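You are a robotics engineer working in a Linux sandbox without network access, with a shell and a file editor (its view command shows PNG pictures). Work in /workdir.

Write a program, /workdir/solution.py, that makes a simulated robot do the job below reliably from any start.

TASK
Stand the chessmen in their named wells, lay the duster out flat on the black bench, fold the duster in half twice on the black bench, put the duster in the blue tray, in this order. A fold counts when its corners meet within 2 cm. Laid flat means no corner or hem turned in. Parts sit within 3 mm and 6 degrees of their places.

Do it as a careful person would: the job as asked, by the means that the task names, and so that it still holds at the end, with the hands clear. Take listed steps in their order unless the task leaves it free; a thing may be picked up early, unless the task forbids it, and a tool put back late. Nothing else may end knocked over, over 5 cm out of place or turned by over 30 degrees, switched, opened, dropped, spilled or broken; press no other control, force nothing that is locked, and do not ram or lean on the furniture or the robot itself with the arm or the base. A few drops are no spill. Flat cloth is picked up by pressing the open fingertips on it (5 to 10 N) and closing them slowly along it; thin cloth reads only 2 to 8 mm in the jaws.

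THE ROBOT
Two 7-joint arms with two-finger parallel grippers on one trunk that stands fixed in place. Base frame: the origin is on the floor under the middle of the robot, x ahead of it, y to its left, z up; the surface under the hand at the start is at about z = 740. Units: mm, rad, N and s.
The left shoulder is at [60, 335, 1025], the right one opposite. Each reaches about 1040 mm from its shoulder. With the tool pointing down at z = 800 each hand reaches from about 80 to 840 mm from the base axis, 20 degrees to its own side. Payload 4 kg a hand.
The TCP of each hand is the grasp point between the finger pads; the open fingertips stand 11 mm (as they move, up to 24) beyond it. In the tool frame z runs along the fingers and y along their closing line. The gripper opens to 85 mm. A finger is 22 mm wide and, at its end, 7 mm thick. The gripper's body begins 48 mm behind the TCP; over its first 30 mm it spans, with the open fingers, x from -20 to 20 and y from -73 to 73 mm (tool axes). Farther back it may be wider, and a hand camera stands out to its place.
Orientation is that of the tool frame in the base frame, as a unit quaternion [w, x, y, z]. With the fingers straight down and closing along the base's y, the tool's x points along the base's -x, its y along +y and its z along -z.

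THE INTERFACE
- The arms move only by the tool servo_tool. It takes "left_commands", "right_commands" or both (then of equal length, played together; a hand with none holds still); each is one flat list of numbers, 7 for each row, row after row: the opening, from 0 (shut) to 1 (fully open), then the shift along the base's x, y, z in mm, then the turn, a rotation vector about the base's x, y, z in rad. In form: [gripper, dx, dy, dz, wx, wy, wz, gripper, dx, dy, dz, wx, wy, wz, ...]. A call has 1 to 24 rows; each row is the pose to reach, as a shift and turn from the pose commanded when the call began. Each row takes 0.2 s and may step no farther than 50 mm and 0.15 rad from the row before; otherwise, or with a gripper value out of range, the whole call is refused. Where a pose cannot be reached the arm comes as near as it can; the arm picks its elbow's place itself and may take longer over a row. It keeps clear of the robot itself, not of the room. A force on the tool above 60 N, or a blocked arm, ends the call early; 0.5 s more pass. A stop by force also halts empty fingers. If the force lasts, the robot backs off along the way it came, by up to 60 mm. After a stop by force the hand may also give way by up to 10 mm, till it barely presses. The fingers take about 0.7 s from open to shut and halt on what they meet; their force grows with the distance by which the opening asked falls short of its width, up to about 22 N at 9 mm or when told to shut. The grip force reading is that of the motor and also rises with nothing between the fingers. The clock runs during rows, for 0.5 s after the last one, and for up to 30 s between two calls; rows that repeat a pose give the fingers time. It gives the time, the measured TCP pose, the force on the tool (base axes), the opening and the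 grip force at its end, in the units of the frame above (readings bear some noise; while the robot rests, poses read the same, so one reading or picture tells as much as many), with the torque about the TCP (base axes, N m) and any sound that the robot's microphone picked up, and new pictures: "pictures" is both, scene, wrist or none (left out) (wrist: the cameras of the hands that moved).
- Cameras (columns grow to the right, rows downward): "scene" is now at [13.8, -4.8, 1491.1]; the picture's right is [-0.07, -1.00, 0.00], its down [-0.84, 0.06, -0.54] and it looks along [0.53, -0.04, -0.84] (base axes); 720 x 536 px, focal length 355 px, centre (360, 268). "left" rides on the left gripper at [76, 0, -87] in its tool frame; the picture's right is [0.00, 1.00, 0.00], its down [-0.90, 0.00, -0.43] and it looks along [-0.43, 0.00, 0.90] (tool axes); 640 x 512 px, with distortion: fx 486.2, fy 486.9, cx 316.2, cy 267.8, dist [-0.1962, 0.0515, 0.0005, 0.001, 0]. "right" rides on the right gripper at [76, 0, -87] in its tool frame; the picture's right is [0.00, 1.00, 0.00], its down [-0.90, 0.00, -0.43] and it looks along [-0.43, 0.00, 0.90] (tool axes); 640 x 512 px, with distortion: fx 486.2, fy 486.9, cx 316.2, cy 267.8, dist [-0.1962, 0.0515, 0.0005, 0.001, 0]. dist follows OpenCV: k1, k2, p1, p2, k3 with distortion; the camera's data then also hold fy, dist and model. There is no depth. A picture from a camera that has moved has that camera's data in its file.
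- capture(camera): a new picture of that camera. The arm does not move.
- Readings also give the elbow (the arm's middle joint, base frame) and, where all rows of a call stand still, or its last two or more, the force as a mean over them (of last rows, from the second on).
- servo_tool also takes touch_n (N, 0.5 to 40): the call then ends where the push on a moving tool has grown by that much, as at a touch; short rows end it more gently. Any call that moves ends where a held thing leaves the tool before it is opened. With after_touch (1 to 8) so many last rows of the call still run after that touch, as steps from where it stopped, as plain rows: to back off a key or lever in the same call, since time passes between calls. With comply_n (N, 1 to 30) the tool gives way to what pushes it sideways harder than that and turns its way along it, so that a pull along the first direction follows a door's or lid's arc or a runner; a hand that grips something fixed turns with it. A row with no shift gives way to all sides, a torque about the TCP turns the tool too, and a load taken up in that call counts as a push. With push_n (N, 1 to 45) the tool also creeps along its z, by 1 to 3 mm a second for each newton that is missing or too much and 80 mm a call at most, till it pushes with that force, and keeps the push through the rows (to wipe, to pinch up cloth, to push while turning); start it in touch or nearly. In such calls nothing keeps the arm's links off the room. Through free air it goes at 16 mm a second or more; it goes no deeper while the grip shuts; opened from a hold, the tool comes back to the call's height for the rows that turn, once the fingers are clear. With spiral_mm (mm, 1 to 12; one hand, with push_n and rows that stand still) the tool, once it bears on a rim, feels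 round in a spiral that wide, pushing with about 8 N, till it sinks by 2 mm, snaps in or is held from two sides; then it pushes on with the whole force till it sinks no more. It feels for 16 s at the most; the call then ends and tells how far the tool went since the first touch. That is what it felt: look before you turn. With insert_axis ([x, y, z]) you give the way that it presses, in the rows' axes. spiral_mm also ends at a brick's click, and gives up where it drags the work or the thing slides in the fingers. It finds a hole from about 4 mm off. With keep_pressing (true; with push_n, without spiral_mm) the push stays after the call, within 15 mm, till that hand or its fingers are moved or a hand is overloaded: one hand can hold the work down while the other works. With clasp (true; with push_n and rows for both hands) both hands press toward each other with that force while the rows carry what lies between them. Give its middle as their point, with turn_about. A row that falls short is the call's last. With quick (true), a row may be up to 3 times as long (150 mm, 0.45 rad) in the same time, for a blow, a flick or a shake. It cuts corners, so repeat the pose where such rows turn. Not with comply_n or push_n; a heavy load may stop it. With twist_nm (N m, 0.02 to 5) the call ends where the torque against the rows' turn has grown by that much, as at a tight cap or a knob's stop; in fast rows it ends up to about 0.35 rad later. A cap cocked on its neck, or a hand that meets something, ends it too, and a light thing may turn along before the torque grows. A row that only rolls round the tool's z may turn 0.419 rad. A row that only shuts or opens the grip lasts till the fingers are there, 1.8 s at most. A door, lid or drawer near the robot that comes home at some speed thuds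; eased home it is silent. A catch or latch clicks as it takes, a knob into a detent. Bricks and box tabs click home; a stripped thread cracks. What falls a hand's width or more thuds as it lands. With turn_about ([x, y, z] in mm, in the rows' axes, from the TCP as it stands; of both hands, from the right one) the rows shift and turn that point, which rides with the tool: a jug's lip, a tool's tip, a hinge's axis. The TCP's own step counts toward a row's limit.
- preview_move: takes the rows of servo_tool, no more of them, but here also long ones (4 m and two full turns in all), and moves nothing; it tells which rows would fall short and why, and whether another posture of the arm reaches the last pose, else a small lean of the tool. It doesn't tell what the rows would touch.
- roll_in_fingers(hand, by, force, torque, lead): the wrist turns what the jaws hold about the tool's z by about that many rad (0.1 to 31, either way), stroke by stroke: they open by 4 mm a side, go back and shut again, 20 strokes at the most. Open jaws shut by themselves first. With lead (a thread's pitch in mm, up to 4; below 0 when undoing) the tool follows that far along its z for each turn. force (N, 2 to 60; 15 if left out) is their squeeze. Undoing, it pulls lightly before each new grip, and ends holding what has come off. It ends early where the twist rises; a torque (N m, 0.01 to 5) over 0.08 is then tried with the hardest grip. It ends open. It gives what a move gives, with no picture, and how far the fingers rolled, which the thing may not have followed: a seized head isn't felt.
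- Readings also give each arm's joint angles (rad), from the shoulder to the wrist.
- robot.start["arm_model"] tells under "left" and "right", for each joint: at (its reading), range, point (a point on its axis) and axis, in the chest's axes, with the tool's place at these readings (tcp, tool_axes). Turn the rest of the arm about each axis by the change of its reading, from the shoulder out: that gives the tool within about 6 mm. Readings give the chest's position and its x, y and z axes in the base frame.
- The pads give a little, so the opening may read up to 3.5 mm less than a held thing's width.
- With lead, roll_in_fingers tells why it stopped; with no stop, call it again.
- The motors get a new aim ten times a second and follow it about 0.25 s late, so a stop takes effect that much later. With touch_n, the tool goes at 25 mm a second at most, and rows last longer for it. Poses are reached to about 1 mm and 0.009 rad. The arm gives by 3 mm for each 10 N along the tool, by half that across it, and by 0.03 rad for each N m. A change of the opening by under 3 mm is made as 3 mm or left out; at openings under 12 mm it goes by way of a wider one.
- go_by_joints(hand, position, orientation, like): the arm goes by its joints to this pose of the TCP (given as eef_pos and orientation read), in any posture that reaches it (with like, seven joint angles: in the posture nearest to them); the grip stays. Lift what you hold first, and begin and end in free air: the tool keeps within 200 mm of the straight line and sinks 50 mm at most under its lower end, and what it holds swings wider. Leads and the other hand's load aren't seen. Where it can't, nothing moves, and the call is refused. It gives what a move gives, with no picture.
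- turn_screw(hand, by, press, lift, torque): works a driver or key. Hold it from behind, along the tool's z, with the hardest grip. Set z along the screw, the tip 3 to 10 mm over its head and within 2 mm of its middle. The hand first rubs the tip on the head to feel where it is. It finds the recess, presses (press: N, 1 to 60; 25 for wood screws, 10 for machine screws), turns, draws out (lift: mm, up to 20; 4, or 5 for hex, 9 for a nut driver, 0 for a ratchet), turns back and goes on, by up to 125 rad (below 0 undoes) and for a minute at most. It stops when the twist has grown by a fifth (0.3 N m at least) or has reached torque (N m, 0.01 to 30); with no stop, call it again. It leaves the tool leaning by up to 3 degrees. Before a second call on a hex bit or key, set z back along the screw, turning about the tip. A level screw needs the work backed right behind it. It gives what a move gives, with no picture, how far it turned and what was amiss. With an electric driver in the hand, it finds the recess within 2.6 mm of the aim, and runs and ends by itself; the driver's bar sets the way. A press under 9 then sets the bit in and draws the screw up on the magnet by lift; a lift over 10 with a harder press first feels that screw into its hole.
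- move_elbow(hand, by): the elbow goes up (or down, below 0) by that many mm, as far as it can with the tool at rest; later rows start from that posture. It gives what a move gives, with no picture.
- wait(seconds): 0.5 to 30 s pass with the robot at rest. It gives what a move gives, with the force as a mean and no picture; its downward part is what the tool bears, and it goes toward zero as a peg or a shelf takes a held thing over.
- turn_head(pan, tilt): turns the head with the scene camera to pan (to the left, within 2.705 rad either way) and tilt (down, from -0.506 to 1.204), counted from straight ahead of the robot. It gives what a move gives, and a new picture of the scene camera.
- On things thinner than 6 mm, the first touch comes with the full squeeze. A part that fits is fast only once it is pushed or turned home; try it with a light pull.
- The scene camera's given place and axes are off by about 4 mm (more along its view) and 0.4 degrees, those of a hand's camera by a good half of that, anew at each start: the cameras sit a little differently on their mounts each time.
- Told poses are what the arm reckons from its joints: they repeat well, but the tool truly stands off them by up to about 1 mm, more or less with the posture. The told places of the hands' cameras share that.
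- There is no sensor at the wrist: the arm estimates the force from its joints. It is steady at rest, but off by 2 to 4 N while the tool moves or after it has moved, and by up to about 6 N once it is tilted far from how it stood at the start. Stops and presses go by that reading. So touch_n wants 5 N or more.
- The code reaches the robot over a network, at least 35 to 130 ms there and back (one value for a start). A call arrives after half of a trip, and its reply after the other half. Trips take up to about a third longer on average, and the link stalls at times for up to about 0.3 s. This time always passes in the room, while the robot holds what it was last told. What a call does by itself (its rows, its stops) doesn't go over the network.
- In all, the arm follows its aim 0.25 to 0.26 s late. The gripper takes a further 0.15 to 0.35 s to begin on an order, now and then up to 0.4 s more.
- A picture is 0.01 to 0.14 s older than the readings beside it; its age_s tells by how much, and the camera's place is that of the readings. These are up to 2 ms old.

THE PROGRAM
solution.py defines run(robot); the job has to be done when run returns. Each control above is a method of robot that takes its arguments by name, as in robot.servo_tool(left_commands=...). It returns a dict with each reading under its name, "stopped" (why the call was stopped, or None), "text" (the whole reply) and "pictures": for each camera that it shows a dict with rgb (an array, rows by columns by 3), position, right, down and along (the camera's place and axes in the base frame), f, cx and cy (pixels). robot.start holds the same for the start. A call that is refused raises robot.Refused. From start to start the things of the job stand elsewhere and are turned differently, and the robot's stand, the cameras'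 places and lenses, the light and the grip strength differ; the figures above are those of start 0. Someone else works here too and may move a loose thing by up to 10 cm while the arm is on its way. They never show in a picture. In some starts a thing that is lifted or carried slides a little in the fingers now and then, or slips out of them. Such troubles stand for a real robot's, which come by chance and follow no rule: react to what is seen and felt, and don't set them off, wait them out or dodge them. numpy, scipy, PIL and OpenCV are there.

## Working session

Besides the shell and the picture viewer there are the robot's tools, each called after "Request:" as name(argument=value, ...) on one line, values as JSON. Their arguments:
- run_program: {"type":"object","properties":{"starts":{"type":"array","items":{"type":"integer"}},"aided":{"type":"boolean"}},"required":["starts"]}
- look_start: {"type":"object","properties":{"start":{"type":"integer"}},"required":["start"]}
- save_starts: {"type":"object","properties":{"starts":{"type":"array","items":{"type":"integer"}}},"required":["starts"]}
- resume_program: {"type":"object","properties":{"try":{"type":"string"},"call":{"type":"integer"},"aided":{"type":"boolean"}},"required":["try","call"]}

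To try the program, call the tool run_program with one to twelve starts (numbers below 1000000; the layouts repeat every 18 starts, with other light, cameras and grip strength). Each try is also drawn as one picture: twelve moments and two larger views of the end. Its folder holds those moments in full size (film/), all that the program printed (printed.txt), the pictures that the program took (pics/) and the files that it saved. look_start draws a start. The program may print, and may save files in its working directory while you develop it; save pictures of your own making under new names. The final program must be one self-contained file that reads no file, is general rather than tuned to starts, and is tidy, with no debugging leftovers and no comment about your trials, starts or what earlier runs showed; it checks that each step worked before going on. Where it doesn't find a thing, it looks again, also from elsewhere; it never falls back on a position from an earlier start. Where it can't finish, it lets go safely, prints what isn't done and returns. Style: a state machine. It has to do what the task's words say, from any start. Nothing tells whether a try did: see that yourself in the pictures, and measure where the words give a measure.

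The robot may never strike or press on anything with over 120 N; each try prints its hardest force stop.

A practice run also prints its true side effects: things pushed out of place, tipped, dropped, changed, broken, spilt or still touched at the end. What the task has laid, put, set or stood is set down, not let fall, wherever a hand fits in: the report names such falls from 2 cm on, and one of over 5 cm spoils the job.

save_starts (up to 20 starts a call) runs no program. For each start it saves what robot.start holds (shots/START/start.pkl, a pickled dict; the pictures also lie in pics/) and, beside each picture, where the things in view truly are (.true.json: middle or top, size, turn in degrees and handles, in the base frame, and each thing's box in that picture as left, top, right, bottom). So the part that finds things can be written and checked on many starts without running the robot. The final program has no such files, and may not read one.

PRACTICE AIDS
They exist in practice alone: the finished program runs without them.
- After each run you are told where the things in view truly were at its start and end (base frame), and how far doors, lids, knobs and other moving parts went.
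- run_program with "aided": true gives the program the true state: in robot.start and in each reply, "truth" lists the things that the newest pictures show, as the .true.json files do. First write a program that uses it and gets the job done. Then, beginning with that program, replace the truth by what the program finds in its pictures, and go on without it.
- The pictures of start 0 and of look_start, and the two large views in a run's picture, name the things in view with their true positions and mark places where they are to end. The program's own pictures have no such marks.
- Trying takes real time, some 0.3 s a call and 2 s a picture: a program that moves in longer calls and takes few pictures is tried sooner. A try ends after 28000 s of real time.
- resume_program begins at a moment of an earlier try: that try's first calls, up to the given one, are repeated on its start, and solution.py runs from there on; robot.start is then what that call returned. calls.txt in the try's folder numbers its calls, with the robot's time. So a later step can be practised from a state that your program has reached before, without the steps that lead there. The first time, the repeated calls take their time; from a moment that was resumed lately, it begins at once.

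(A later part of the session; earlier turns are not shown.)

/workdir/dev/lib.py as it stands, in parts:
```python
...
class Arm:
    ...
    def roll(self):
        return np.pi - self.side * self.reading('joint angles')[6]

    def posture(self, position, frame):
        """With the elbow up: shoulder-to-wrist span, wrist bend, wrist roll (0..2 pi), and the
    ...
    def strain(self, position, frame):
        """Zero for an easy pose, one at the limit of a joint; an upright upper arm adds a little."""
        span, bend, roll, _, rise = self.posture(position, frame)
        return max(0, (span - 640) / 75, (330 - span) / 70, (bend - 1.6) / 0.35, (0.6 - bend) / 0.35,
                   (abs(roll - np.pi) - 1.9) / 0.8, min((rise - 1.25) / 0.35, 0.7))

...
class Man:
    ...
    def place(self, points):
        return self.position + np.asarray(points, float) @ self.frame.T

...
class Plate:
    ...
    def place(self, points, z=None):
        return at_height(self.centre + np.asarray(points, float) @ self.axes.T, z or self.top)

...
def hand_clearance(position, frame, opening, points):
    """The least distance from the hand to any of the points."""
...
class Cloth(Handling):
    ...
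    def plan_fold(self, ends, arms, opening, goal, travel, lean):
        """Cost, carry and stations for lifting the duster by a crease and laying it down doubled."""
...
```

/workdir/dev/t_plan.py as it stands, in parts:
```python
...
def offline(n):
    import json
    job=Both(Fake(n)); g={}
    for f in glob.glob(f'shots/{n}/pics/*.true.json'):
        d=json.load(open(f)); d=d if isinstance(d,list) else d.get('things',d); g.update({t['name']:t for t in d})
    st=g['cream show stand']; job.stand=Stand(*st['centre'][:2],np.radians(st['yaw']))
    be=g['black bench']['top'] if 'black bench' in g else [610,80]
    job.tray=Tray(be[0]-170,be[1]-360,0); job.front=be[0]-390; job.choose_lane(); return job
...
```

```bash
cd /workdir && cat src/d_colour.py src/g_hand.py src/h_duster.py
```

```text
def channels(view):
    return cv2.GaussianBlur(view.rgb.astype(np.float32), (0, 0), 0.6).transpose(2, 0, 1)


def cleaned(mask, smallest):
    """The mask without specks and pinholes of fewer pixels than `smallest`."""
    for _ in range(2):
        _, labels, stats, _ = cv2.connectedComponentsWithStats(mask.astype(np.uint8))
        mask = ~(mask & (stats[:, cv2.CC_STAT_AREA] >= smallest)[labels])
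    return mask


def red_mask(view):
    r, g, b = channels(view)
    excess = r - np.maximum(g, b)
    core = cleaned((excess > 0.42 * r) & (excess > 20) & (g - b < 0.2 * excess), 6)
    plateau = cv2.dilate(np.where(core, excess, 0), np.ones((5, 5)))
    glint = (np.minimum(g, b) > 75) & (excess > 0.12 * r + 8) & (g - b < 0.45 * excess)
    grown = core | glint | ((plateau > 0) & (excess > 0.5 * plateau))
    mask = ndimage.binary_propagation(core, mask=grown & (ndimage.distance_transform_edt(~core) < 9))
    return cleaned(mask & (glint | (excess > 0.45 * plateau)), 25) & view.valid


def yellow_mask(view):
    r, g, b = channels(view)
    excess = g - b
    core = cleaned((excess > 0.42 * g) & (excess > 18) & (g > 0.68 * r), 25)
    plateau = cv2.dilate(excess, np.ones((5, 5)))
    faint = (excess > 0.2 * g + 3) & (g > 0.62 * r) & (excess > 0.5 * plateau)
    near = ndimage.distance_transform_edt(~core) < 14
    mask = ndimage.binary_propagation(core, mask=core | (faint & near))
    mask &= (excess > 0.5 * plateau) | ndimage.binary_erosion(ndimage.binary_fill_holes(mask), iterations=3)
    holes = ndimage.binary_fill_holes(mask)
    return (mask | holes & ~grow(cleaned(holes & (excess < 0.1 * g), 150), 2)) & view.valid


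def blue_mask(view):
    r, g, b = channels(view)
    return cleaned((b - r > 0.35 * b) & (b - r > 25), 25) & view.valid


def paleness(view):
    """Log brightness of the weakest colour: high on the stand and the leaflet."""
    return np.log(channels(view).min(0) + 10)


def signed_distance(mask):
    """Pixels to the mask's outline, negative inside."""
    def distance(m):
        return cv2.distanceTransform(m.astype(np.uint8), cv2.DIST_L2, cv2.DIST_MASK_PRECISE)
    field = np.where(mask, 0.5 - distance(mask), distance(~mask) - 0.5)
    return cv2.GaussianBlur(field.astype(np.float32), (0, 0), 1.0)


def grow(mask, radius):
    size = 2 * int(radius) + 1
    disc = cv2.getStructuringElement(cv2.MORPH_ELLIPSE, (size, size))
    return cv2.dilate(mask.astype(np.uint8), disc) > 0


def blobs(mask, smallest=1):
    """The mask's connected parts as arrays of pixels, the largest first."""
    count, labels, stats, _ = cv2.connectedComponentsWithStats(mask.astype(np.uint8))
    order = sorted(range(1, count), key=lambda k: -stats[k, cv2.CC_STAT_AREA])
    return [np.argwhere(labels == k)[:, ::-1] for k in order
            if stats[k, cv2.CC_STAT_AREA] >= smallest]


def silhouette(view, parts):
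    """The pixels covered by convex parts, each given by its vertices."""
    mask = np.zeros(view.valid.shape, np.uint8)
    for part in parts:
        pixels = np.clip(view.project(part), -4000, 4000)
        cv2.fillConvexPoly(mask, cv2.convexHull(np.round(pixels * 8).astype(np.int32)), 1, shift=3)
    return mask > 0


class Plan:
    """A square grid over part of the bench; rows run along x, columns along y."""

    def __init__(self, low, high, cell):
        self.low, self.cell = np.array(low, float), cell
        axes = [np.arange(a, b, cell) for a, b in zip(low, high)]
        self.points = np.stack(np.meshgrid(*axes, indexing='ij'), -1)
        self.shape = self.points.shape[:2]

    def of(self, view, image, z=BENCH_Z):
        return view.sample(image, at_height(self.points, z))

    def pixels(self, xy):
        return ((np.asarray(xy, float)[..., :2] - self.low) / self.cell)[..., ::-1]

    def places(self, pixels):
        return self.low + self.cell * np.asarray(pixels, float)[..., ::-1]

    def value(self, image, xy):
        return pick(image, self.pixels(xy))


# ---------------------------------------------------------------- the hand's shape

def finger_boxes(opening):
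    """Boxes (low and high corner, tool frame) around the pads, fingers and their links."""
    tip, pad = fingertip_reach(opening), opening / 2
    one_side = [((-11, pad, tip - 38), (11, pad + 7.5, tip)),
                ((-8, pad, tip - 38), (8, pad + 13, tip - 5)),
                ((-18, max(pad - 6, 0), tip - 52), (18, pad + 30, tip - 37)),
                ((-20, max(pad - 20, 0), tip - 68), (20, min(pad + 42, 73), tip - 52)),
                ((-20, 0, -100), (20, 63 + 0.12 * opening, tip - 68))]
    other_side = [((a[0], -b[1], a[2]), (b[0], -a[1], b[2])) for a, b in one_side]
    return np.array(one_side + other_side, float)


WRIST_BOXES = np.array([((-38, -38, -150), (38, 38, -85)), ((-52, -20, -128), (0, 20, -80)),
                        ((30, -24, -128), (100, 24, -76)), ((0, -48, -195), (90, 48, -125)),
                        ((-48, -48, -360), (48, 48, -150))], float)


def hand_boxes(opening):
    return np.concatenate([finger_boxes(opening), WRIST_BOXES])


def hand_clearance(position, frame, opening, points):
    """The least distance from the hand to any of the points."""
    local = (points - position) @ frame
    local = local[(np.abs(local[:, :2]).max(1) < 140) & (local[:, 2] < 65)]
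    if len(local) == 0:
        return 40.0
    boxes = hand_boxes(opening)
    outside = np.maximum(np.maximum(boxes[:, 0] - local[:, None], local[:, None] - boxes[:, 1]), 0)
    return min(float(np.sqrt((outside ** 2).sum(2).min())), 40.0)


def hand_corners(position, frame, boxes):
    return [position + block(*box.T) @ frame.T for box in boxes]


def fingers_in(view, arm):
    """The pixels of a hand's own camera that its fingers cover."""
    parts = hand_corners(arm.position, arm.frame, finger_boxes(max(arm.opening, 0))[[0, 1, 2, 5, 6, 7]])
    return grow(silhouette(view, parts), 8)


def robot_in(view, body):
    """The pixels of the head camera that the arms cover."""
    parts = []
    for arm in body.arms:
        joints = [arm.shoulder - 170 * UP, arm.shoulder, arm.reading('elbow'),
                  arm.position - WRIST_TO_TCP * arm.frame[:, 2]]
        for a, b in zip(joints, joints[1:]):
            parts += [ball(62, a + t * (b - a)) for t in np.linspace(0, 1, 12)]
        parts += hand_corners(arm.position, arm.frame, hand_boxes(arm.opening))
    ahead = [part for part in parts if ((part - view.position) @ view.axes[:, 2]).min() > 10]
    return grow(silhouette(view, ahead), 3)


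# ---------------------------------------------------------------- the other things on the bench

LEAFLET_WIDTH, LEAFLET_DEPTH, LEAFLET_HEIGHT = 420.0, 195.0, 265.0
BENCH_PLAN = Plan((150, -860), (1150, 860), 4.0)


def white_mask(view, hidden):
    """Bright, nearly colourless pixels."""
    colours, pale = channels(view), paleness(view)
    under = view.sample(pale, at_height(BENCH_PLAN.points[40:130, 110:320], BENCH_Z))
    return (pale > np.median(under) + 0.45) & (colours.min(0) > 0.68 * colours.max(0)) & ~hidden


class Leaflet:
    """The tent card at the back of the bench, given by the ends of its front foot."""

    def __init__(self, right_end, left_end):
        along = unit(left_end - right_end)
        spare = max(LEAFLET_WIDTH - np.linalg.norm(left_end - right_end), 0) + 5
        start, back = right_end - spare * along, -left_of(along)
        length = np.linalg.norm(left_end - right_end) + 2 * spare
        u, v = np.meshgrid(np.linspace(0, length, 36), np.linspace(0, LEAFLET_DEPTH, 41))
        rise = LEAFLET_HEIGHT * (1 - np.abs(2 * v / LEAFLET_DEPTH - 1))
        sheet = at_height(start + u[..., None] * along + v[..., None] * back, BENCH_Z + rise)
        self.points = sheet.reshape(-1, 3)
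        self.solid = sheet[::20, ::35].reshape(-1, 3)


def find_leaflet(view, hidden):
    """Finds the straight front foot of the largest white thing."""
    white = cleaned(white_mask(view, hidden), 40)
    face = BENCH_PLAN.of(view, white) > 0.5
    face = cv2.morphologyEx(face.astype(np.uint8), cv2.MORPH_CLOSE, np.ones((5, 5))) > 0
    face[:75] = False
    found = blobs(face, 1500)
    if not found:
        return None
    columns = np.unique(found[0][:, 0])
    foot = BENCH_PLAN.places([(c, found[0][found[0][:, 0] == c, 1].min()) for c in columns])
    lines = [np.abs((foot - a) @ left_of(unit(b - a))) < 5
             for a, b in itertools.combinations(foot[::5], 2) if abs(bearing(b - a) - np.pi / 2) < 0.8]
    if not lines:
        return None
    on_line = foot[max(lines, key=np.sum)]
    return Leaflet(on_line[0], on_line[-1])


def red_spots(view, mask):
    """Rough places of the red things in a mask; a long blob gives one for each end."""
    spots = []
    for pixels in blobs(mask, 12):
        places = view.on_plane(pixels, BENCH_Z + 25)[:, :2]
        area = len(pixels) * (np.linalg.norm(view.on_plane(pixels[0], BENCH_Z) - view.position) / view.f) ** 2
        if area > 250 and 150 < places[:, 0].mean() < 900 and abs(places[:, 1].mean()) < 800:
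            spots.append(places.mean(0))
    return spots



# ---------------------------------------------------------------- the duster's shape

SIDE = 290.0
CLOTH_Z = BENCH_Z + 1.0


def fit_line(points):
    """A point on the best line, its direction (first point to last) and the points' scatter."""
    middle = points.mean(0)
    direction = np.linalg.svd(points - middle, full_matrices=False)[2][0]
    direction *= np.sign(direction @ (points[-1] - points[0])) or 1
    return middle, direction, np.std((points - middle) @ left_of(direction))


def crossing(a, along_a, b, along_b):
    slant = left_of(along_a) @ along_b
    return b + along_b * (left_of(along_a) @ (a - b)) / (slant if abs(slant) > 0.05 else 0.05)


class Spot:
    """A place on the duster's outline: a corner or a piece of hem, unless `doubt` is high."""

    def __init__(self, index, place, hems, marks, scales):
        self.index, self.place, self.hems, self.marks = index, place, hems, np.array(marks)
        self.inward = unit(left_of(hems[1] - hems[0]))
        self.is_tip = hems[0] @ hems[1] > -0.9
        self.doubt = float(np.sum(np.log1p((self.marks / scales) ** 2)) + self.is_tip * 10 * max(abs(marks[0]) - 0.3, 0))


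def weave(view, yellow):
    """The cloth's fine texture, free of shading and of even contrast."""
    inside = ndimage.binary_erosion(yellow).astype(np.float32)
    shade = np.log(view.rgb[..., :2].mean(2, dtype=np.float32) + 10) * inside

    def smoothed(sigma):
        return cv2.GaussianBlur(shade, (0, 0), sigma) / (cv2.GaussianBlur(inside, (0, 0), sigma) + 1e-4)

    texture = (smoothed(0.8) - smoothed(2.8)) * inside
    return texture / np.sqrt(cv2.GaussianBlur(texture ** 2, (0, 0), 3.5) + 1e-5)


class Shape:
    """The duster on the bench, from several views: its outline and its height everywhere."""

    def __init__(self, views, hidden, around):
        masks = [yellow_mask(view) for view in views]
        found = blobs(masks[0], 1500)
        if not found:
            raise Setback('the duster is not to be seen')
        places = np.concatenate([view.on_plane(np.argwhere(mask)[::20, ::-1], CLOTH_Z)[:, :2]
                                 for view, mask in zip(views, masks)])
        places = places[np.abs(places - around).max(1) < 330]
        self.plan = plan = Plan(np.round(places.min(0)) - 25, np.round(places.max(0)) + 25, 1.0)
        layers = [np.dstack([weave(view, mask), signed_distance(mask | covered | ~view.valid),
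                             view.valid & ~covered]).astype(np.float32)
                  for view, mask, covered in zip(views, masks, hidden)]
        levels = np.cumsum(np.linspace(1.2, 2.6, 42)) - 5.2
        matches, inside = [], np.zeros(plan.shape, bool)
        for level in levels:
            texture, distance, known = np.moveaxis([plan.of(view, layer, CLOTH_Z + level)
                                                    for view, layer in zip(views, layers)], 3, 0)
            count = known.sum(0)
            solid = (distance.max(0) <= 0) & (count > 1.5)
            match = solid * (texture.sum(0) ** 2 - (texture ** 2).sum(0)) / np.maximum(count * (count - 1), 6)
            weight = cv2.GaussianBlur(solid.astype(np.float32), (0, 0), 3.5) + 0.15
            match = (cv2.GaussianBlur(match, (0, 0), 3.5) + 0.4 * cv2.GaussianBlur(match, (0, 0), 9)) / weight
            matches.append(np.where(distance.max(0) < 1.5, match, -1))
            inside |= (distance.max(0) <= 0) & (count > 0.5 + (level > 2)) & (level > -1)
        found = blobs(inside, 2000)
        if not found:
            raise Setback('the duster is not to be seen')
        self.mask = np.zeros(plan.shape, bool)
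        self.mask[found[0][:, 1], found[0][:, 0]] = True
        self.mask = ndimage.binary_fill_holes(self.mask)
        self.whole = not (grow(self.mask, 3) & (sum(plan.of(v, layer[..., 2]) for v, layer in zip(views, layers)) < 1.5)).any()
        self.area, self.centre = float(self.mask.sum()), plan.places(found[0].mean(0))
        self.outline = self._outline()
        self.height = self._height(np.array(matches), levels)
        chords = np.roll(self.outline, -6, 0) - np.roll(self.outline, 6, 0)
        bearings = np.arctan2(chords[:, 1], chords[:, 0])
        self.bend = wrap(np.roll(bearings, -6) - np.roll(bearings, 6))
        self.inward = heading(bearings + np.pi / 2).T
        self.rim = np.median([self.height_at(self.outline + depth * self.inward) for depth in (4, 8, 12)], 0)

    def _height(self, matches, levels):
        """The best matching level in each cell, counted from where the cloth lies lowest."""
        best = np.clip(matches.argmax(0), 1, len(levels) - 2)
        before, top, after = (np.take_along_axis(matches, best[None] + k, 0)[0] for k in (-1, 0, 1))
        between = np.clip(0.5 * (before - after) / np.minimum(before + after - 2 * top, -1e-6), -0.5, 0.5)
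        height = cv2.medianBlur(np.interp(best + between, np.arange(len(levels)), levels).astype(np.float32), 5)
        core = ndimage.binary_erosion(self.mask, iterations=3)
        height = height[tuple(ndimage.distance_transform_edt(~core, return_distances=False, return_indices=True))]
        low = height[core & (height < 2.0)]
        self.floor = float(np.percentile(low, 35)) if len(low) > 1500 else 0.0
        return height - self.floor

    def _outline(self):
        """The outline, counter-clockwise, a point to the millimetre."""
        contours, _ = cv2.findContours(self.mask.astype(np.uint8), cv2.RETR_EXTERNAL, cv2.CHAIN_APPROX_NONE)
        points = ndimage.gaussian_filter1d(self.plan.places(max(contours, key=len)[:, 0]), 1.0, 0, mode='wrap')
        if cv2.contourArea(points.astype(np.float32), True) < 0:
            points = points[::-1]
        loop = np.concatenate([points, points[:1]])
        marks = np.append(0, np.cumsum(np.linalg.norm(np.diff(loop, axis=0), axis=1)))
        return np.stack([np.interp(np.arange(0, marks[-1] - 0.5), marks, c) for c in loop.T], 1)

    def stretch(self, first, last):
        return self.outline[np.arange(first, last) % len(self.outline)]

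    def covers(self, points):
        return self.plan.value(self.mask, points) > 0.5

    def height_at(self, points):
        return self.plan.value(self.height, points)

    def corners(self):
        """The corners of the four-sided figure that fits the outline, counter-clockwise."""
        corners = cv2.boxPoints(cv2.minAreaRect(self.outline.astype(np.float32))).astype(float)
        if cv2.contourArea(corners.astype(np.float32), True) < 0:
            corners = corners[::-1]
        for reach in (30, 14, 8):
            lines = []
            for a, b in zip(corners, np.roll(corners, -1, 0)):
                along = unit(b - a)
                run, off = (self.outline - a) @ along / np.linalg.norm(b - a), (self.outline - a) @ left_of(along)
                near = (np.abs(run - 0.5) < 0.42) & (np.abs(off) < reach)
                lines.append(fit_line(self.outline[near])[:2] if near.sum() > 30 else (a, along))
            corners = np.array([crossing(*lines[k - 1], *lines[k]) for k in range(4)])
        return corners

    def unevenness(self):
        """Under one if the duster lies flat: a full square with no corner or hem turned in."""
        corners = self.corners()
        sides = np.roll(corners, -1, 0) - corners
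        lengths = np.linalg.norm(sides, axis=1)
        beyond = np.max([(self.outline - a) @ -left_of(unit(side)) for a, side in zip(corners, sides)], 0)
        missing = max(np.linalg.norm(self.outline - corner, axis=1).min() for corner in corners)
        skew = np.abs(np.sum(sides * np.roll(sides, 1, 0), 1)).max() / SIDE ** 2
        marks = [(SIDE + 3 - lengths.min()) / 13, np.abs(beyond).max() / 9, missing / 8, skew / 0.1,
                 np.percentile(self.height[self.mask], 99.5) / 12]
        flog('uneven',np.round(marks,2).tolist()) #DBG
        return max(marks)

    def tips(self):
        before = self.outline - np.roll(self.outline, 14, 0)
        after = np.roll(self.outline, -14, 0) - self.outline
        bend = wrap(np.arctan2(*after.T[::-1]) - np.arctan2(*before.T[::-1]))
        peaks = (bend == ndimage.maximum_filter1d(bend, 25, mode='wrap')) & (bend > 0.6)
        return sorted((self._tip(k) for k in np.flatnonzero(peaks)), key=lambda tip: tip.doubt)

    def _tip(self, k):
        sides = self.stretch(k - 30, k - 3)[::-1], self.stretch(k + 4, k + 31)
        (a, along_a, scatter_a), (b, along_b, scatter_b) = map(fit_line, sides)
        angle = np.arccos(np.clip(along_a @ along_b, -1, 1))
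        rounding = np.linalg.norm(self.stretch(k - 4, k + 5) - crossing(a, along_a, b, along_b), axis=1).min()
        steps = Plan((4, 4), (36, 36), 2).points.reshape(-1, 2)
        heights = self.height_at(self.outline[k] + steps[steps.sum(1) < 52] @ [along_a, along_b])
        marks = [angle - np.pi / 2, max(rounding - 1.5, 0), max(scatter_a, scatter_b),
                 max(np.median(heights), 0), np.subtract(*np.percentile(heights, [90, 10]))]
        return Spot(k, self.outline[k], (along_a, along_b), marks, [0.22, 1.6, 0.6, 2.5, 4.0])

    def hems(self):
        """Spots along the outline where it runs straight and low."""
        spots, steps = [], Plan((-18, 4), (19, 44), 2).points.reshape(-1, 2)
        for k in range(0, len(self.outline), 10):
            _, along, scatter = fit_line(self.stretch(k - 16, k + 17))
            heights = self.height_at(self.outline[k] + steps @ [along, left_of(along)])
            marks = [scatter, max(np.median(heights), 0), np.subtract(*np.percentile(heights, [90, 10]))]
            if scatter < 1.0 and self.rim[k] < 6:
                spots.append(Spot(k, self.outline[k], (-along, along), marks, [0.6, 2.5, 5.0]))
        return spots

    def joined(self, a, b):
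        """Whether one smooth, low hem runs counter-clockwise from spot `a` to spot `b`."""
        length = (b.index - a.index) % len(self.outline)
        between = (a.index + np.arange(16 * a.is_tip, length - 16 * b.is_tip)) % len(self.outline)
        return 40 < length < SIDE + 20 and np.abs(self.bend[between]).max() < 0.3 and np.median(self.rim[between]) < 3.2

    def folds_facing(self, way):
        """How many millimetres of the outline are folds that face this way or the opposite one."""
        return np.sum(np.clip((self.rim - 2) / 3, 0, 1) * (self.inward @ way) ** 4)

    def crest(self):
        """The highest fold: its place, its height and the bearing that it runs in."""
        smooth = cv2.GaussianBlur(self.height * self.mask, (0, 0), 7)
        peak = np.array(np.unravel_index(smooth.argmax(), smooth.shape))
        place, yaws = self.plan.places(peak[::-1]), np.arange(12) * np.pi / 12
        sides = np.array([self.plan.value(smooth, place + 28 * side * heading(yaws + np.pi / 2).T) for side in (1, -1)])
        return place, float(smooth.max()), yaws[(sides.sum(0) + sides.max(0)).argmin()]
```

```bash
cd /workdir && cat dev/dbg.py dev/e_fold.py dev/x14.py dev/xf.py dev/t.py dev/t_plan.py dev/seq.py; sed -n 1,130p src/k_chessjob.py
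```

```text
# ---- DEV ONLY
import time as _time, json as _json
_T0=_time.time()
def log(*a):
    print(*[np.round(v,1).tolist() if isinstance(v,np.ndarray) else (round(float(v),2) if isinstance(v,(float,np.floating)) else v) for v in a],flush=True)
def brief(arm,tag=''):
    r=arm.body.readings; log(tag,'t',r['t'],arm.name[0],arm.position,'F',arm.reading('contact_force'),'o',arm.opening,'g',arm.reading('grip_force'),(r['stopped'] or '')[:40],'rt',round(_time.time()-_T0))
def truth(body,name='duster',cam='scene'):
    if cam: body.look(cam)
    out=[t for t in body.readings.get('truth',[]) if t['name']==name]
    if name=='duster':
        if not out: return None
        t=out[0]; log('duster',np.array(t['own_corners']).astype(int).tolist(),'open',t['lies_open'],'top',t['top_z'],'t',body.readings['t'],'rt',round(_time.time()-_T0)); return np.array(t['own_corners'],float)
    return out
def loadpic(path):
    path=path[:-4] if path.endswith('.png') else path
    d=_json.load(open(path+'.json')); d['rgb']=cv2.imread(path+'.png')[:,:,::-1].copy(); return d
def crop(path,size=90,out=450):
    v=View(loadpic(path)); bl=blobs(yellow_mask(v))
    if not bl: return cv2.resize(v.rgb,(out,out))
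    c=((bl[0].min(0)+bl[0].max(0))/2).astype(int); size=max(size,int(np.ptp(bl[0],axis=0).max()/2+10))
    im=cv2.copyMakeBorder(v.rgb,500,500,500,500,cv2.BORDER_CONSTANT)[c[1]+500-size:c[1]+500+size,c[0]+500-size:c[0]+500+size]
    im=cv2.resize(im,(out,out),interpolation=cv2.INTER_CUBIC); p=path.split('/'); cv2.putText(im,p[-3][-7:]+' '+p[-1][:5],(3,14),0,.5,(0,255,0),1); return im
def sheet(ims,cols=4,out='pics/m.png'):
    ims=list(ims)
    while len(ims)%cols: ims.append(ims[0]*0)
    cv2.imwrite(out,np.vstack([np.hstack(ims[i:i+cols]) for i in range(0,len(ims),cols)])[:,:,::-1])
import pickle as _pickle
_LOG=[]; _N=[0]
def flog(*a):
    if not _LOG: _LOG.append(open('log.txt','w'))
    print(*[np.round(v,1).tolist() if isinstance(v,np.ndarray) else (round(float(v),2) if isinstance(v,(float,np.floating)) else v) for v in a],file=_LOG[0],flush=True)
def true_duster(body):
    t=[t for t in body.readings.get('truth') or [] if t['name']=='duster']
    return t[0] if t else None
_TR=[]
def trace(body,control,arguments):
    if not _TR: _TR.append(open('trace.txt','w')); _TR.append(0)
    _TR[1]+=1; r=body.readings; f=lambda k,n=0:' '.join(f'{v:.{n}f}' for v in np.atleast_1d(r.get(k,0)))
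    print(_TR[1],f"{r['t']:.1f}",control[:7],*[f'{k}={v}' for k,v in arguments.items() if 'comm' not in k and np.isscalar(v)],*[f"|{a[0]} {f(a+'_eef_pos',1)} F {f(a+'_contact_force',1)} o {f(a+'_opening',1)} q {f(a+'_joint angles',1)}" for a in ('left','right')],(r.get('stopped') or '')[:70],file=_TR[0],flush=True)
def draw_shape(shape,views,C=None,marks=(),half=220):
    p=Plan(shape.centre-half,shape.centre+half+.5,1.); H=shape.plan.value(shape.height,p.points); M=shape.covers(p.points)
    v=views[0]; im=v.sample(v.rgb,at_height(p.points,CLOTH_Z+ndimage.gaussian_filter(H,3)*M)).astype(np.uint8)
    col=cv2.applyColorMap(np.clip(np.sqrt((np.maximum(H,-1)+1)/45)*255,0,255).astype(np.uint8),cv2.COLORMAP_TURBO)[...,::-1]*M[...,None]
    out=[]
    for k,im in enumerate((im,col)):
        im=im[::-1,::-1].astype(np.uint8).copy(); Q=lambda q:tuple(int(v) for v in np.array(im.shape[1::-1])-1-np.round(p.pixels(q)))
        if C is not None:
            for c in C: cv2.circle(im,Q(c),5,(0,255,0) if c[2]<745 else (255,255,255),1)
        if k:
            for t in shape.tips()[:6]: cv2.putText(im,f'{t.doubt:.0f}',Q(t.place-14*t.inward-[5,-5]),0,.55,(255,255,255),2)
        else: cv2.putText(im,f'c {shape.centre[0]:.0f},{shape.centre[1]:.0f} a{shape.area/SIDE**2:.2f}',(4,2*half-6),0,.5,(255,255,255),1)
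        out.append(im[:2*half,:2*half])
    return np.vstack(out)
def dump(job,views,hidden,centre):
    t=true_duster(job.body); C=np.array(t['own_corners']) if t else None; s=job.shape
    flog('scan',_N[0],'area',s.area/SIDE**2,'floor',s.floor,'true',t and t['lies_open'],C,'t',job.body.readings['t'],'rt',_time.time()-_T0)
    for tip in s.tips()[:6]: flog('   tip',tip.place,tip.doubt,np.round(tip.marks,2).tolist(),'true' if C is not None and np.linalg.norm(C-at_height(tip.place,741),axis=1).min()<7 else '')
    cv2.imwrite(f'scan{_N[0]:02d}.png',draw_shape(s,views,C)[:,:,::-1])
    _pickle.dump(dict(centre=centre,truth=t,views=[dict(jpg=cv2.imencode('.jpg',v.rgb,[1,97])[1],valid=np.packbits(v.valid),hidden=np.packbits(h),f=v.f,centre=v.centre,position=v.position,axes=v.axes) for v,h in zip(views,hidden)]),open(f'scan{_N[0]:02d}.pkl','wb')); _N[0]+=1
def load_scan(path):
    d=_pickle.load(open(path,'rb')); views=[]; hidden=[]
    for q in d['views']:
        v=View.__new__(View); v.rgb=cv2.imdecode(q['jpg'],1); sh=v.rgb.shape[:2]; un=lambda a:np.unpackbits(a)[:sh[0]*sh[1]].reshape(sh)>0
        v.valid=un(q['valid']); v.f,v.centre,v.position,v.axes=q['f'],q['centre'],q['position'],q['axes']; views.append(v); hidden.append(un(q['hidden']))
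    return views,hidden,d['centre'],d['truth']
class Both(Cloth,Chess): pass
def gaps(b):
    t=true_duster(b); C=np.array(t['own_corners']); d=np.linalg.norm(C[:,None]-C,axis=2)[np.triu_indices(4,1)]
    return np.sort(d).round().astype(int).tolist(),t['lies_open'],t['top_z']
def transfer(job,variant):
    b=job.body; arm=job.right; Q=job.shape.corners(); M=(Q+np.roll(Q,-1,0))/2; c=Q.mean(0)
    k=np.argmax((M-c)@job.travel_way); out=unit(M[k]-c); f,o,F,tilt=[(6,64,9,0),(10,80,9,0),(-12,50,8,.08),(31,84,9,0)][variant]
    if variant==3: f=np.linalg.norm(M[k]-c)-42
    h=Hold(arm,M[k]-(f+o/2)*out,-out,o,left_of(out)); h.yaw=min((h.yaw,h.yaw+np.pi),key=lambda y:abs(arm.posture(at_height(h.place,770),tool_frame(y))[2]-np.pi))
    job.hover([h]); T=turn(at_height(tilt*left_of(out),0))
    job.glide({arm:[(h.pose(35)[0],T@h.pose()[1])]}); job.glide({arm:[(h.pose(12)[0],T@h.pose()[1])]},10); job.press([h],F); shot(b,arm,'press')
    way=-out*o/2*(variant!=3); ops=[*np.linspace(o,20,int(o/9))[1:],0]
    b.servo({arm:[[q/85,*way*(1-q/o),0,0,0,0] for q in ops]},push_n=F); arm.grip=0; shot(b,arm,'shut')
    here=arm.position[:2]; H=75 if variant==3 else 48; fr=arm.frame; z=lambda r:BENCH_Z+24+r
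    job.glide({arm:[(at_height(here+12*out*(variant!=3),z(H)),fr)]},12); shot(b,arm,'up'); scene(job,'up'); o1=arm.opening
    t=job.tray.centre; sw=wrap(-np.pi/2-bearing(out)); fr2=tool_frame(h.yaw+sw); y=np.array([0,-1.])
    end=t+(0 if variant==3 else 73-(f+o))*y
    job.glide({arm:[(at_height(t-100*y,z(H)),fr2)]},15); scene(job,'rim'); shot(b,arm,'rim')
    if variant==3: job.glide({arm:[(at_height(end,z(H)),fr2),(at_height(end,z(16)),fr2)]},12)
    else: job.glide({arm:[(at_height(t-40*y,z(H)),fr2),(at_height(end+6*y,z(28)),fr2),(at_height(end,z(16)),fr2)]},12)
    scene(job,'in'); job.press([h],5); shot(b,arm,'down')
    b.servo({arm:[[q/85,*(y*q/2*(variant!=3)),0,0,0,0] for q in np.linspace(20,o,6)]},push_n=5); arm.grip=o; shot(b,arm,'open')
    arm.shift(100*UP,step=20); shot(b,arm,'after')
    return o1
def run(robot):
    job=Both(robot); b=job.body; L,R=b.arms; job.note=''
    job.survey(); job.calibrate(); job.park(L); job.find_tray(); job.park(R); job.choose_lane()
    c=job.spot_duster(); hist=[]; N=9; variant=int(abs(R.reading('joint angles')[0]*1e4+robot.start['pictures']['scene']['f']*1e2))%4
    def look(c):
        s=job.scan(c)
        if not s.whole or np.linalg.norm(s.centre-c)>110: s=job.scan((s.outline.min(0)+s.outline.max(0))/2)
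        flog('CALL',_TR[1]); return s
    for it in range(N+1):
      try:
        s=look(c); t=true_duster(b); hist.append(f"{t['lies_open']:.2f}" if t else '?')
        if s.unevenness()<1+.05*it or it==N: break
        job.note=''; job.spread(); hist.append('['+job.note+']'); c=job.lane.centre
      except Setback as e:
        hist.append('[ERR'+job.note+']'); flog('ERR',e)
        for a in b.arms:
            if a.grip<5 and a.opening>.9: a.shift((790-a.position[2])*UP) if a.position[2]>800 else None
        for a in b.arms: a.set_grip(60); a.shift(max(950-a.position[2],10)*UP); a.straighten()
        job.park(); c=job.spot_duster()
    print(*hist,round(_time.time()-_T0))
    try:
        for n in (1,2):
            job.fold(n); s=look(job.lane.centre); Q=s.corners(); print('fold',n,gaps(b),np.linalg.norm(Q-np.roll(Q,-1,0),axis=1).round())
        o=transfer(job,variant); s=look(job.tray.centre); print('tray',variant,'o',o,gaps(b),(s.centre-job.tray.centre).round())
    except Setback as e: print('ERR',e)
    if SHOTS: sheet(SHOTS,7,'shots.png'); sheet(FILM,3,'scenes.png')
class Both(Cloth,Chess): pass
def setup14(robot):
    job=Both(robot); b=job.body; L,R=b.arms
    b.mount_errors={'left':np.array([2.33,-2.77,1.62,*np.radians([.07,.17,.07])]),'right':np.array([1.4,-3,-1.8,*np.radians([.02,-.09,.01])])}
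    job.tray=Tray(441.1,-330,0); job.stand=Stand(528.5,270.6,np.radians(329.54)); job.front=220; job.choose_lane()
    return job,b,L,R
SHOTS=[]
def shot(b,arm,txt=''):
    v=b.look(arm.name); c=v.project(arm.position+20*arm.frame[:,2]).astype(int)
    im=cv2.copyMakeBorder(v.rgb,200,200,200,200,0)[c[1]+200-150:c[1]+200+90,c[0]+200-150:c[0]+200+150].copy()
    cv2.putText(im,f'{txt} o{arm.opening:.1f} z{arm.position[2]:.1f} F{arm.reading("contact_force")[2]:.0f}',(3,14),0,.45,(255,0,0),1); SHOTS.append(im)
def trial(job,arm,xy,yaw,opening,force,steps,anchor=(0,0),film=True):
    b=job.body; h=Hold(arm,np.array(xy,float),heading(yaw),opening,anchor); arm.grip=opening
    arm.move(h.pose(60)); job.glide({arm:[h.pose(5)]},14); job.press([h],force)
    if film: shot(b,arm,'press')
    last=opening
    for group in steps:
        b.servo({arm:[[o/85,*h.anchor*(last-o)/2,0,0,0,0] for o in group]},push_n=force); last=arm.grip=group[-1]
        if film: shot(b,arm,str(last))
    arm.shift(20*UP,step=7); o=arm.opening
    if film: shot(b,arm,'up')
    arm.shift(-16*UP,step=7); job.press([h],5)
    b.servo({arm:[[o_/85,*-h.anchor*o_/2,0,0,0,0] for o_ in np.linspace(14,opening+2,3)]},push_n=5); arm.grip=opening+2
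    arm.shift(30*UP,step=15)
    if film: shot(b,arm,'after')
    return o
FILM=[]
def scene(job,txt=''):
    v=job.body.look('scene'); t=true_duster(job.body)
    c=v.project([500,-60,800]).astype(int); im=cv2.resize(cv2.copyMakeBorder(v.rgb,200,200,200,200,0)[c[1]+200-100:c[1]+200+100,c[0]+200-130:c[0]+200+130],None,fx=1.5,fy=1.5,interpolation=cv2.INTER_CUBIC)
    cv2.putText(im,txt,(3,14),0,.5,(0,255,0),1); FILM.append(im)
def fold_pose(hold,xy,rise,travel,lean):
    axis=at_height(left_of(travel),0)
    frame=turn(lean*axis)@tool_frame(hold.yaw+hold.turn)
    tip=at_height(xy,BENCH_Z+rise)
    return tip-24*frame[:,2],frame
def fold_lay(job,holds,middle,travel,end,lean=0.6,ell=125):
    """middle: centre of holds now; end: distance along travel where the crease ends"""
    prof=[(0,60,0),(0,ell+25,0),(end-200,ell+25,0),(end-165,ell-10,.1),(end-90,ell-62,.5),(end-30,28,.9),(end,8,1)]
    for k,part in enumerate((prof[:3],prof[3:5],prof[5:])):
        job.glide({h.arm:[fold_pose(h,h.place+a*travel,r,travel,lean*f) for a,r,f in part] for h in holds},20)
        scene(job,f'lay{k}')
    for h in holds: h.arm.grip=16
    job.body.servo({h.arm:[[16/85,0,0,0,0,0,0]]*2 for h in holds})
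    job.glide({h.arm:[(h.arm.position+at_height(28*travel,4),h.arm.frame),(h.arm.position+at_height(45*travel,40),h.arm.frame),(h.arm.position+at_height(45*travel,140),tool_frame(h.yaw+h.turn))] for h in holds},14)
def wide_pinch(job,holds,force=7):
    b=job.body
    job.hover(holds)
    job.glide({h.arm:[h.pose(35)] for h in holds}); job.glide({h.arm:[h.pose(8)] for h in holds},9); job.press(holds,force)
    rows={h.arm:[[o/85,0,0,0,0,0,0] for o in [*np.linspace(h.opening,14,int(h.opening/9))[1:],0]] for h in holds}
    for h in holds: h.arm.grip=0
    b.servo(rows,push_n=force)
    b.servo({h.arm:[[0,0,0,r,0,0,0] for r in (5,10,15)] for h in holds})
    for h in holds: shot(b,h.arm,'pinched'); log('wide',h.arm.opening)
def wide_unpinch(job,holds,force=5):
    b=job.body; job.press(holds,force)
    b.servo({h.arm:[[o/85,0,0,0,0,0,0] for o in np.linspace(14,h.opening,int(h.opening/12))] for h in holds},push_n=force)
    for h in holds: h.arm.grip=h.opening
    b.servo({h.arm:[[h.opening/85,0,0,r,0,0,0] for r in (10,25,60,100,140)] for h in holds})
from t_plan import *
import lib
class Q:
    def __init__(s,c): s.c=np.array(c,float)
    def corners(s): return s.c
for n in (0,2,4,6,9,10,12,3,13,7,1):
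    job=offline(n); job.take_up=lambda h:1/0
    for cnt,half in ((1,(145,145)),(2,(73,145))):
        job.shape=Q(job.lane.place(np.array([(1,1),(-1,1),(-1,-1),(1,-1)])*half,740)[:,:2])
        try: job.fold(cnt)
        except ZeroDivisionError: pass
        except Setback as e: print(e)
import sys,time,re,pickle,glob; sys.path.insert(0,'dev')
import lib
from lib import *
lib._LOG.append(sys.stdout)
class Both(Cloth,Chess): pass
class Fake:
    def __init__(s,n): s.start=pickle.load(open(f'shots/{n}/start.pkl','rb'))
def offline(n):
    import json
    job=Both(Fake(n)); g={}
    for f in glob.glob(f'shots/{n}/pics/*.true.json'):
        d=json.load(open(f)); d=d if isinstance(d,list) else d.get('things',d); g.update({t['name']:t for t in d})
    st=g['cream show stand']; job.stand=Stand(*st['centre'][:2],np.radians(st['yaw']))
    be=g['black bench']['top'] if 'black bench' in g else [610,80]
    job.tray=Tray(be[0]-170,be[1]-360,0); job.front=be[0]-390; job.choose_lane(); return job
if __name__=='__main__':
  for n in (2,4,6,9,10,14):
    job=offline(n)
    for k in (0,3,5):
        views,hidden,c,t=load_scan(f'runs/024_start{n}/scan{k:02d}.pkl'); job.shape=Shape(views,hidden,c)
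        t0=time.time()
        try: job.best_spread()
        except Setback as e: print(e)
        print(n,k,round(time.time()-t0,1))
# seq.py scale rows(0 colour,1 relief,2 both) run[:from-to] ... : one row per run, only scans that were acted on
import sys,glob,cv2,numpy as np,re
sc=float(sys.argv[1]); mode=int(sys.argv[2]); rows=[]
for a in sys.argv[3:]:
    run,_,rng=a.partition(':'); L=open(f'runs/{run}/log.txt').read().split('\n'); ids=[]; notes=[]; last=None
    for l in L:
        m=re.match(r'scan (\d+) area .* true (\S+)',l)
        if m: last=(int(m[1]),m[2])
        if l.startswith('CALL'): ids.append(last); notes.append('#'+l.split()[1])
        if l.startswith(' spread'): notes[-1]+=' '+l.split()[3]
        if l.startswith(' fix'): notes[-1]+=' '+l.split()[1]
        if l.startswith('ERR') and notes: notes[-1]+=' ERR'
    lo,hi=map(int,rng.split('-')) if rng else (0,99); ims=[]
    for k,((i,t),n) in enumerate(zip(ids,notes)):
        if lo<=k<=hi:
            im=cv2.imread(f'runs/{run}/scan{i:02d}.png'); h=im.shape[0]//2; parts=[im[:h][30:-30,30:-30],im[h:][30:-30,30:-30]]
            im=np.vstack(parts) if mode==2 else parts[mode].copy(); im=cv2.resize(im,None,fx=sc,fy=sc,interpolation=cv2.INTER_AREA)
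            cv2.putText(im,f'{run[9:]}/{i} {t} {n}',(2,12),0,.42,(255,255,255),1); ims.append(im)
    rows.append(ims)
n=max(map(len,rows)); out=np.vstack([np.hstack(r+[r[0]*0]*(n-len(r))) for r in rows if r]); cv2.imwrite('pics/m.png',out); print(out.shape)

# ---------------------------------------------------------------- the job

CAMERA_IN_TOOL = np.array([76.0, 0.0, -87.0])
PAD_HALF_LENGTH = 19.0
LEANS = np.radians([0, 10, -10, 20, -20, 30, -30])


def surface_points(man):
    """Points about 6 mm apart that enclose a chessman."""
    ring = heading(np.arange(10) * np.pi / 5).T
    levels = np.append(np.arange(0, man.kind.height, 6.0), man.kind.height)
    points = []
    for z in levels:
        near = man.kind.points[np.abs(man.kind.points[:, 2] - z) < 4]
        radius = np.hypot(near[:, 0], near[:, 1]).max() if len(near) else 10.0
        points.append(at_height(radius * ring, z))
    return man.place(np.concatenate(points))


def grasp_pose(kind, foot, yaw, lean):
    """The hand's pose for holding a standing chessman by its head."""
    frame = tool_frame(yaw, lean)
    pad_middle = foot + (kind.tip_height + PAD_HALF_LENGTH) * UP
    return pad_middle - (fingertip_reach(kind.width) - PAD_HALF_LENGTH) * frame[:, 2], frame


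class Workplace:
    """What is known about the bench, and safe ways over it."""

    def __init__(self, robot):
        self.body = Body(robot)
        self.left, self.right = self.body.arms
        self.stand = self.leaflet = self.tray = None
        self.loose = []    # chessmen on the bench
        self.seated = {}   # chessmen by well
        self.spots = []    # red things not yet looked at closely

    def seated_man(self, well):
        man = self.seated[well]
        return Man(man.kind, self.stand.place(WELLS[well], WELL_FLOOR), turn_z(self.stand.yaw) @ man.frame)

    @property
    def men(self):
        return self.loose + [self.seated_man(well) for well in self.seated]

    def obstacles(self, but=None):
        """Points on everything that the hands must keep clear of."""
        points = [surface_points(man) for man in self.men if man is not but]
        for spot in self.spots:
            points += [surface_points(Man(KINDS['KING'], at_height(spot, BENCH_Z), np.eye(3)))]
        if self.stand:
            points.append(self.stand.place(Plan(-Stand.half, Stand.half + 1, 10).points.reshape(-1, 2)))
        if self.leaflet:
            points.append(self.leaflet.points)
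        if self.tray:
            points.append(self.tray.place(edge_model(Tray.half, 0)[0][::2]))
        return np.concatenate(points) if points else np.zeros((0, 3))

    def travel(self, arm, goal, frame, load=None, but=None, step=45.0):
        """Goes up, over and down to a pose, at the lowest height that is clear.

        `load` holds points of what is carried, in the tool frame.
        """
        goal, start, points = np.asarray(goal, float), arm.position, self.obstacles(but)
        outward = unit((start + goal)[:2] / 2 - arm.shoulder[:2])

        def safe(position, row_frame):
            span = arm.posture(position, row_frame)[0]
            if not 250 < span < 728 or hand_clearance(position, row_frame, arm.grip, points) < 14:
                return False
            if load is None:
                return True
            carried = position + load @ row_frame.T
            near = points[np.linalg.norm(points - carried.mean(0), axis=1) < 80]
            return not len(near) or np.linalg.norm(near[:, None] - carried, axis=2).min() > 14

        lowest = min(start[2], goal[2])
        for rise, bow in itertools.product(np.arange(0, 330, 20), (0, 70)):
            height = lowest + rise
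            first, last = at_height(start, max(height, start[2])), at_height(goal, max(height, goal[2]))
            across = [(last, frame)]
            if bow:
                across.insert(0, ((first + last) / 2 + at_height(bow * outward, 0), None))
            if all(safe(*row[1:]) for row in arm.path(across, 25.0, start=first)):
                ends = [(first, None)] if first[2] > start[2] + 1 else []
                return arm.move(*ends, *across, *([(goal, frame)] if last[2] > goal[2] + 1 else []), step=step)
        raise Setback(f'no clear way for the {arm.name} hand')

    def park(self, *arms):
        """Takes the hands out of the head camera's view of the bench."""
        for arm in arms or self.body.arms:
            place = np.array([380.0, 560.0 if arm is self.left else -480.0, 1060.0])
            if np.linalg.norm(arm.position - place) > 20:
                self.travel(arm, place, tool_frame(arm.side * np.pi / 2))
                arm.straighten()

    def look_poses(self, arm, target, distance, slant, yaws, lean=0.0):
        """Hand poses from which its camera sees the target `slant` off the vertical."""
        points, poses = self.obstacles(), []
        for yaw in yaws:
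            frame = tool_frame(yaw, max(slant - 0.42, lean))
            eye = target + distance * at_height(-np.sin(slant) * heading(yaw), np.cos(slant))
            position = eye - frame @ CAMERA_IN_TOOL
            if arm.can_reach(position, frame) and hand_clearance(position, frame, arm.grip, points) > 18:
                poses.append((yaw, position, frame))
        return poses

    def effort(self, arm, position, frame):
        """A measure of how far the wrist must turn for a pose, and of how near its limit it gets."""
        roll = arm.posture(position, frame)[2]
        return abs(roll - arm.roll) + 4 * max(abs(roll - np.pi) - 2.3, 0)


class Chess(Workplace):
    """States that stand the chessmen in their wells. The left hand does this work."""

    def __init__(self, robot):
        super().__init__(robot)
        self.labels = None
        self.man = self.well = self.grasp = self.held = None

    def survey(self):
        """Looks over the bench with the head camera."""
        self.park()
        view = self.body.aim_head((480, 170, BENCH_Z))
        hidden = robot_in(view, self.body)
        stand, strength = search_stand(view, hidden, (250, -350), (850, 700))
        if strength < 0.3:
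            raise Setback('the stand is not to be seen')
```

```bash
cd /workdir && cat > dev/t.py <<'E'
from t_plan import *
import lib
class Q:
    def __init__(s,c): s.c=np.array(c,float)
    def corners(s): return s.c
job=offline(2)
C=job.lane.place(np.array([(1,1),(-1,1),(-1,-1),(1,-1)])*(73,145),740)[:,:2]
M=(C+np.roll(C,-1,0))/2; ends=M[1::2]; print(ends, job.tray.centre)
hr=job.hand_risk
def hand_risk(arm,poses,obs):
    r=hr(arm,poses,obs); print(arm.name,r,'strain',np.round([arm.strain(*p) for p in poses],1),'roll',np.round([arm.posture(*p)[2] for p in poses],1)[[0,-1]],'clr',np.round([hand_clearance(*p,40,obs) for p in poses])); return r
job.hand_risk=hand_risk
gb=job.body.gap_between
def gap(p):
    g=gb(p); print(round(g),end=' '); return g
job.body.gap_between=gap
for o in (1,-1):
    print(job.plan_fold(ends[::o],job.body.arms,70,np.array([job.tray.centre[0],job.lane.centre[1]]),np.array([0,-1.]),0.3)[0])
E
python3 dev/t.py
```

```text
lane [466.0, 30.0, 0.0] 0.0 -246.0 330.0 0.14
[[393.  30.]
 [539.  30.]] [ 440. -280.]
left 1.4187164600511004 strain [0.7 0.7 0.7 0.7 0.8 0.9 0.9 0.8 0.4 0.3 0.2 0.2 0.2] roll [0.7 1.1] clr [40. 40. 40. 40. 40. 40. 40. 40. 40. 40. 40. 40. 40.]
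left 0.0798615574117382 strain [0.1 0.  0.  0.  0.  0.  0.  0.  0.  0.  0.  0.  0. ] roll [3.9 4.2] clr [40. 40. 40. 40. 40. 40. 40. 40. 40. 40. 40. 40. 40.]
right 0.7230164271319058 strain [0.  0.  0.  0.  0.1 0.7 0.6 0.1 0.  0.  0.1 0.1 0. ] roll [2.5 3.2] clr [40. 40. 40. 40. 40. 40. 40. 40. 40. 40. 40. 40. 40.]
right inf strain [0.7 0.7 0.7 0.7 0.6 0.7 0.6 0.5 0.8 1.2 1.5 1.5 1.5] roll [5.6 0. ] clr [40. 40. 40. 40. 40. 40. 40. 40. 40. 40. 40. 40. 40.]
90 79 82 76 81 85 85 85 89 93 96 97 91 63 63 63 63 63 63 63 63 63 63 63 63 63 inf
left 0.5174810332625323 strain [0.  0.  0.  0.  0.  0.  0.  0.  0.  0.  0.  0.2 0.5] roll [3.7 4.1] clr [40. 40. 40. 40. 40. 40. 40. 40. 40. 40. 40. 40. 40.]
left inf strain [0.8 0.8 0.8 0.8 0.9 1.1 1.1 1.  0.6 0.5 0.4 0.4 0.5] roll [0.6 0.9] clr [40. 40. 40. 40. 40. 40. 40. 40. 40. 40. 40. 40. 40.]
right inf strain [0.5 0.5 0.5 0.5 0.4 0.3 0.3 0.4 0.7 1.3 1.4 1.2 1.3] roll [5.5 0.2] clr [40. 40. 40. 40. 40. 40. 40. 40. 40. 40. 40. 40. 40.]
right 0.820511605605714 strain [0.  0.  0.  0.  0.  0.  0.  0.  0.  0.5 0.7 0.7 0.5] roll [2.3 3.3] clr [40. 40. 40. 40. 40. 40. 40. 40. 40. 40. 40. 40. 40.]
63 63 63 63 63 63 63 63 63 63 63 63 63 inf
```

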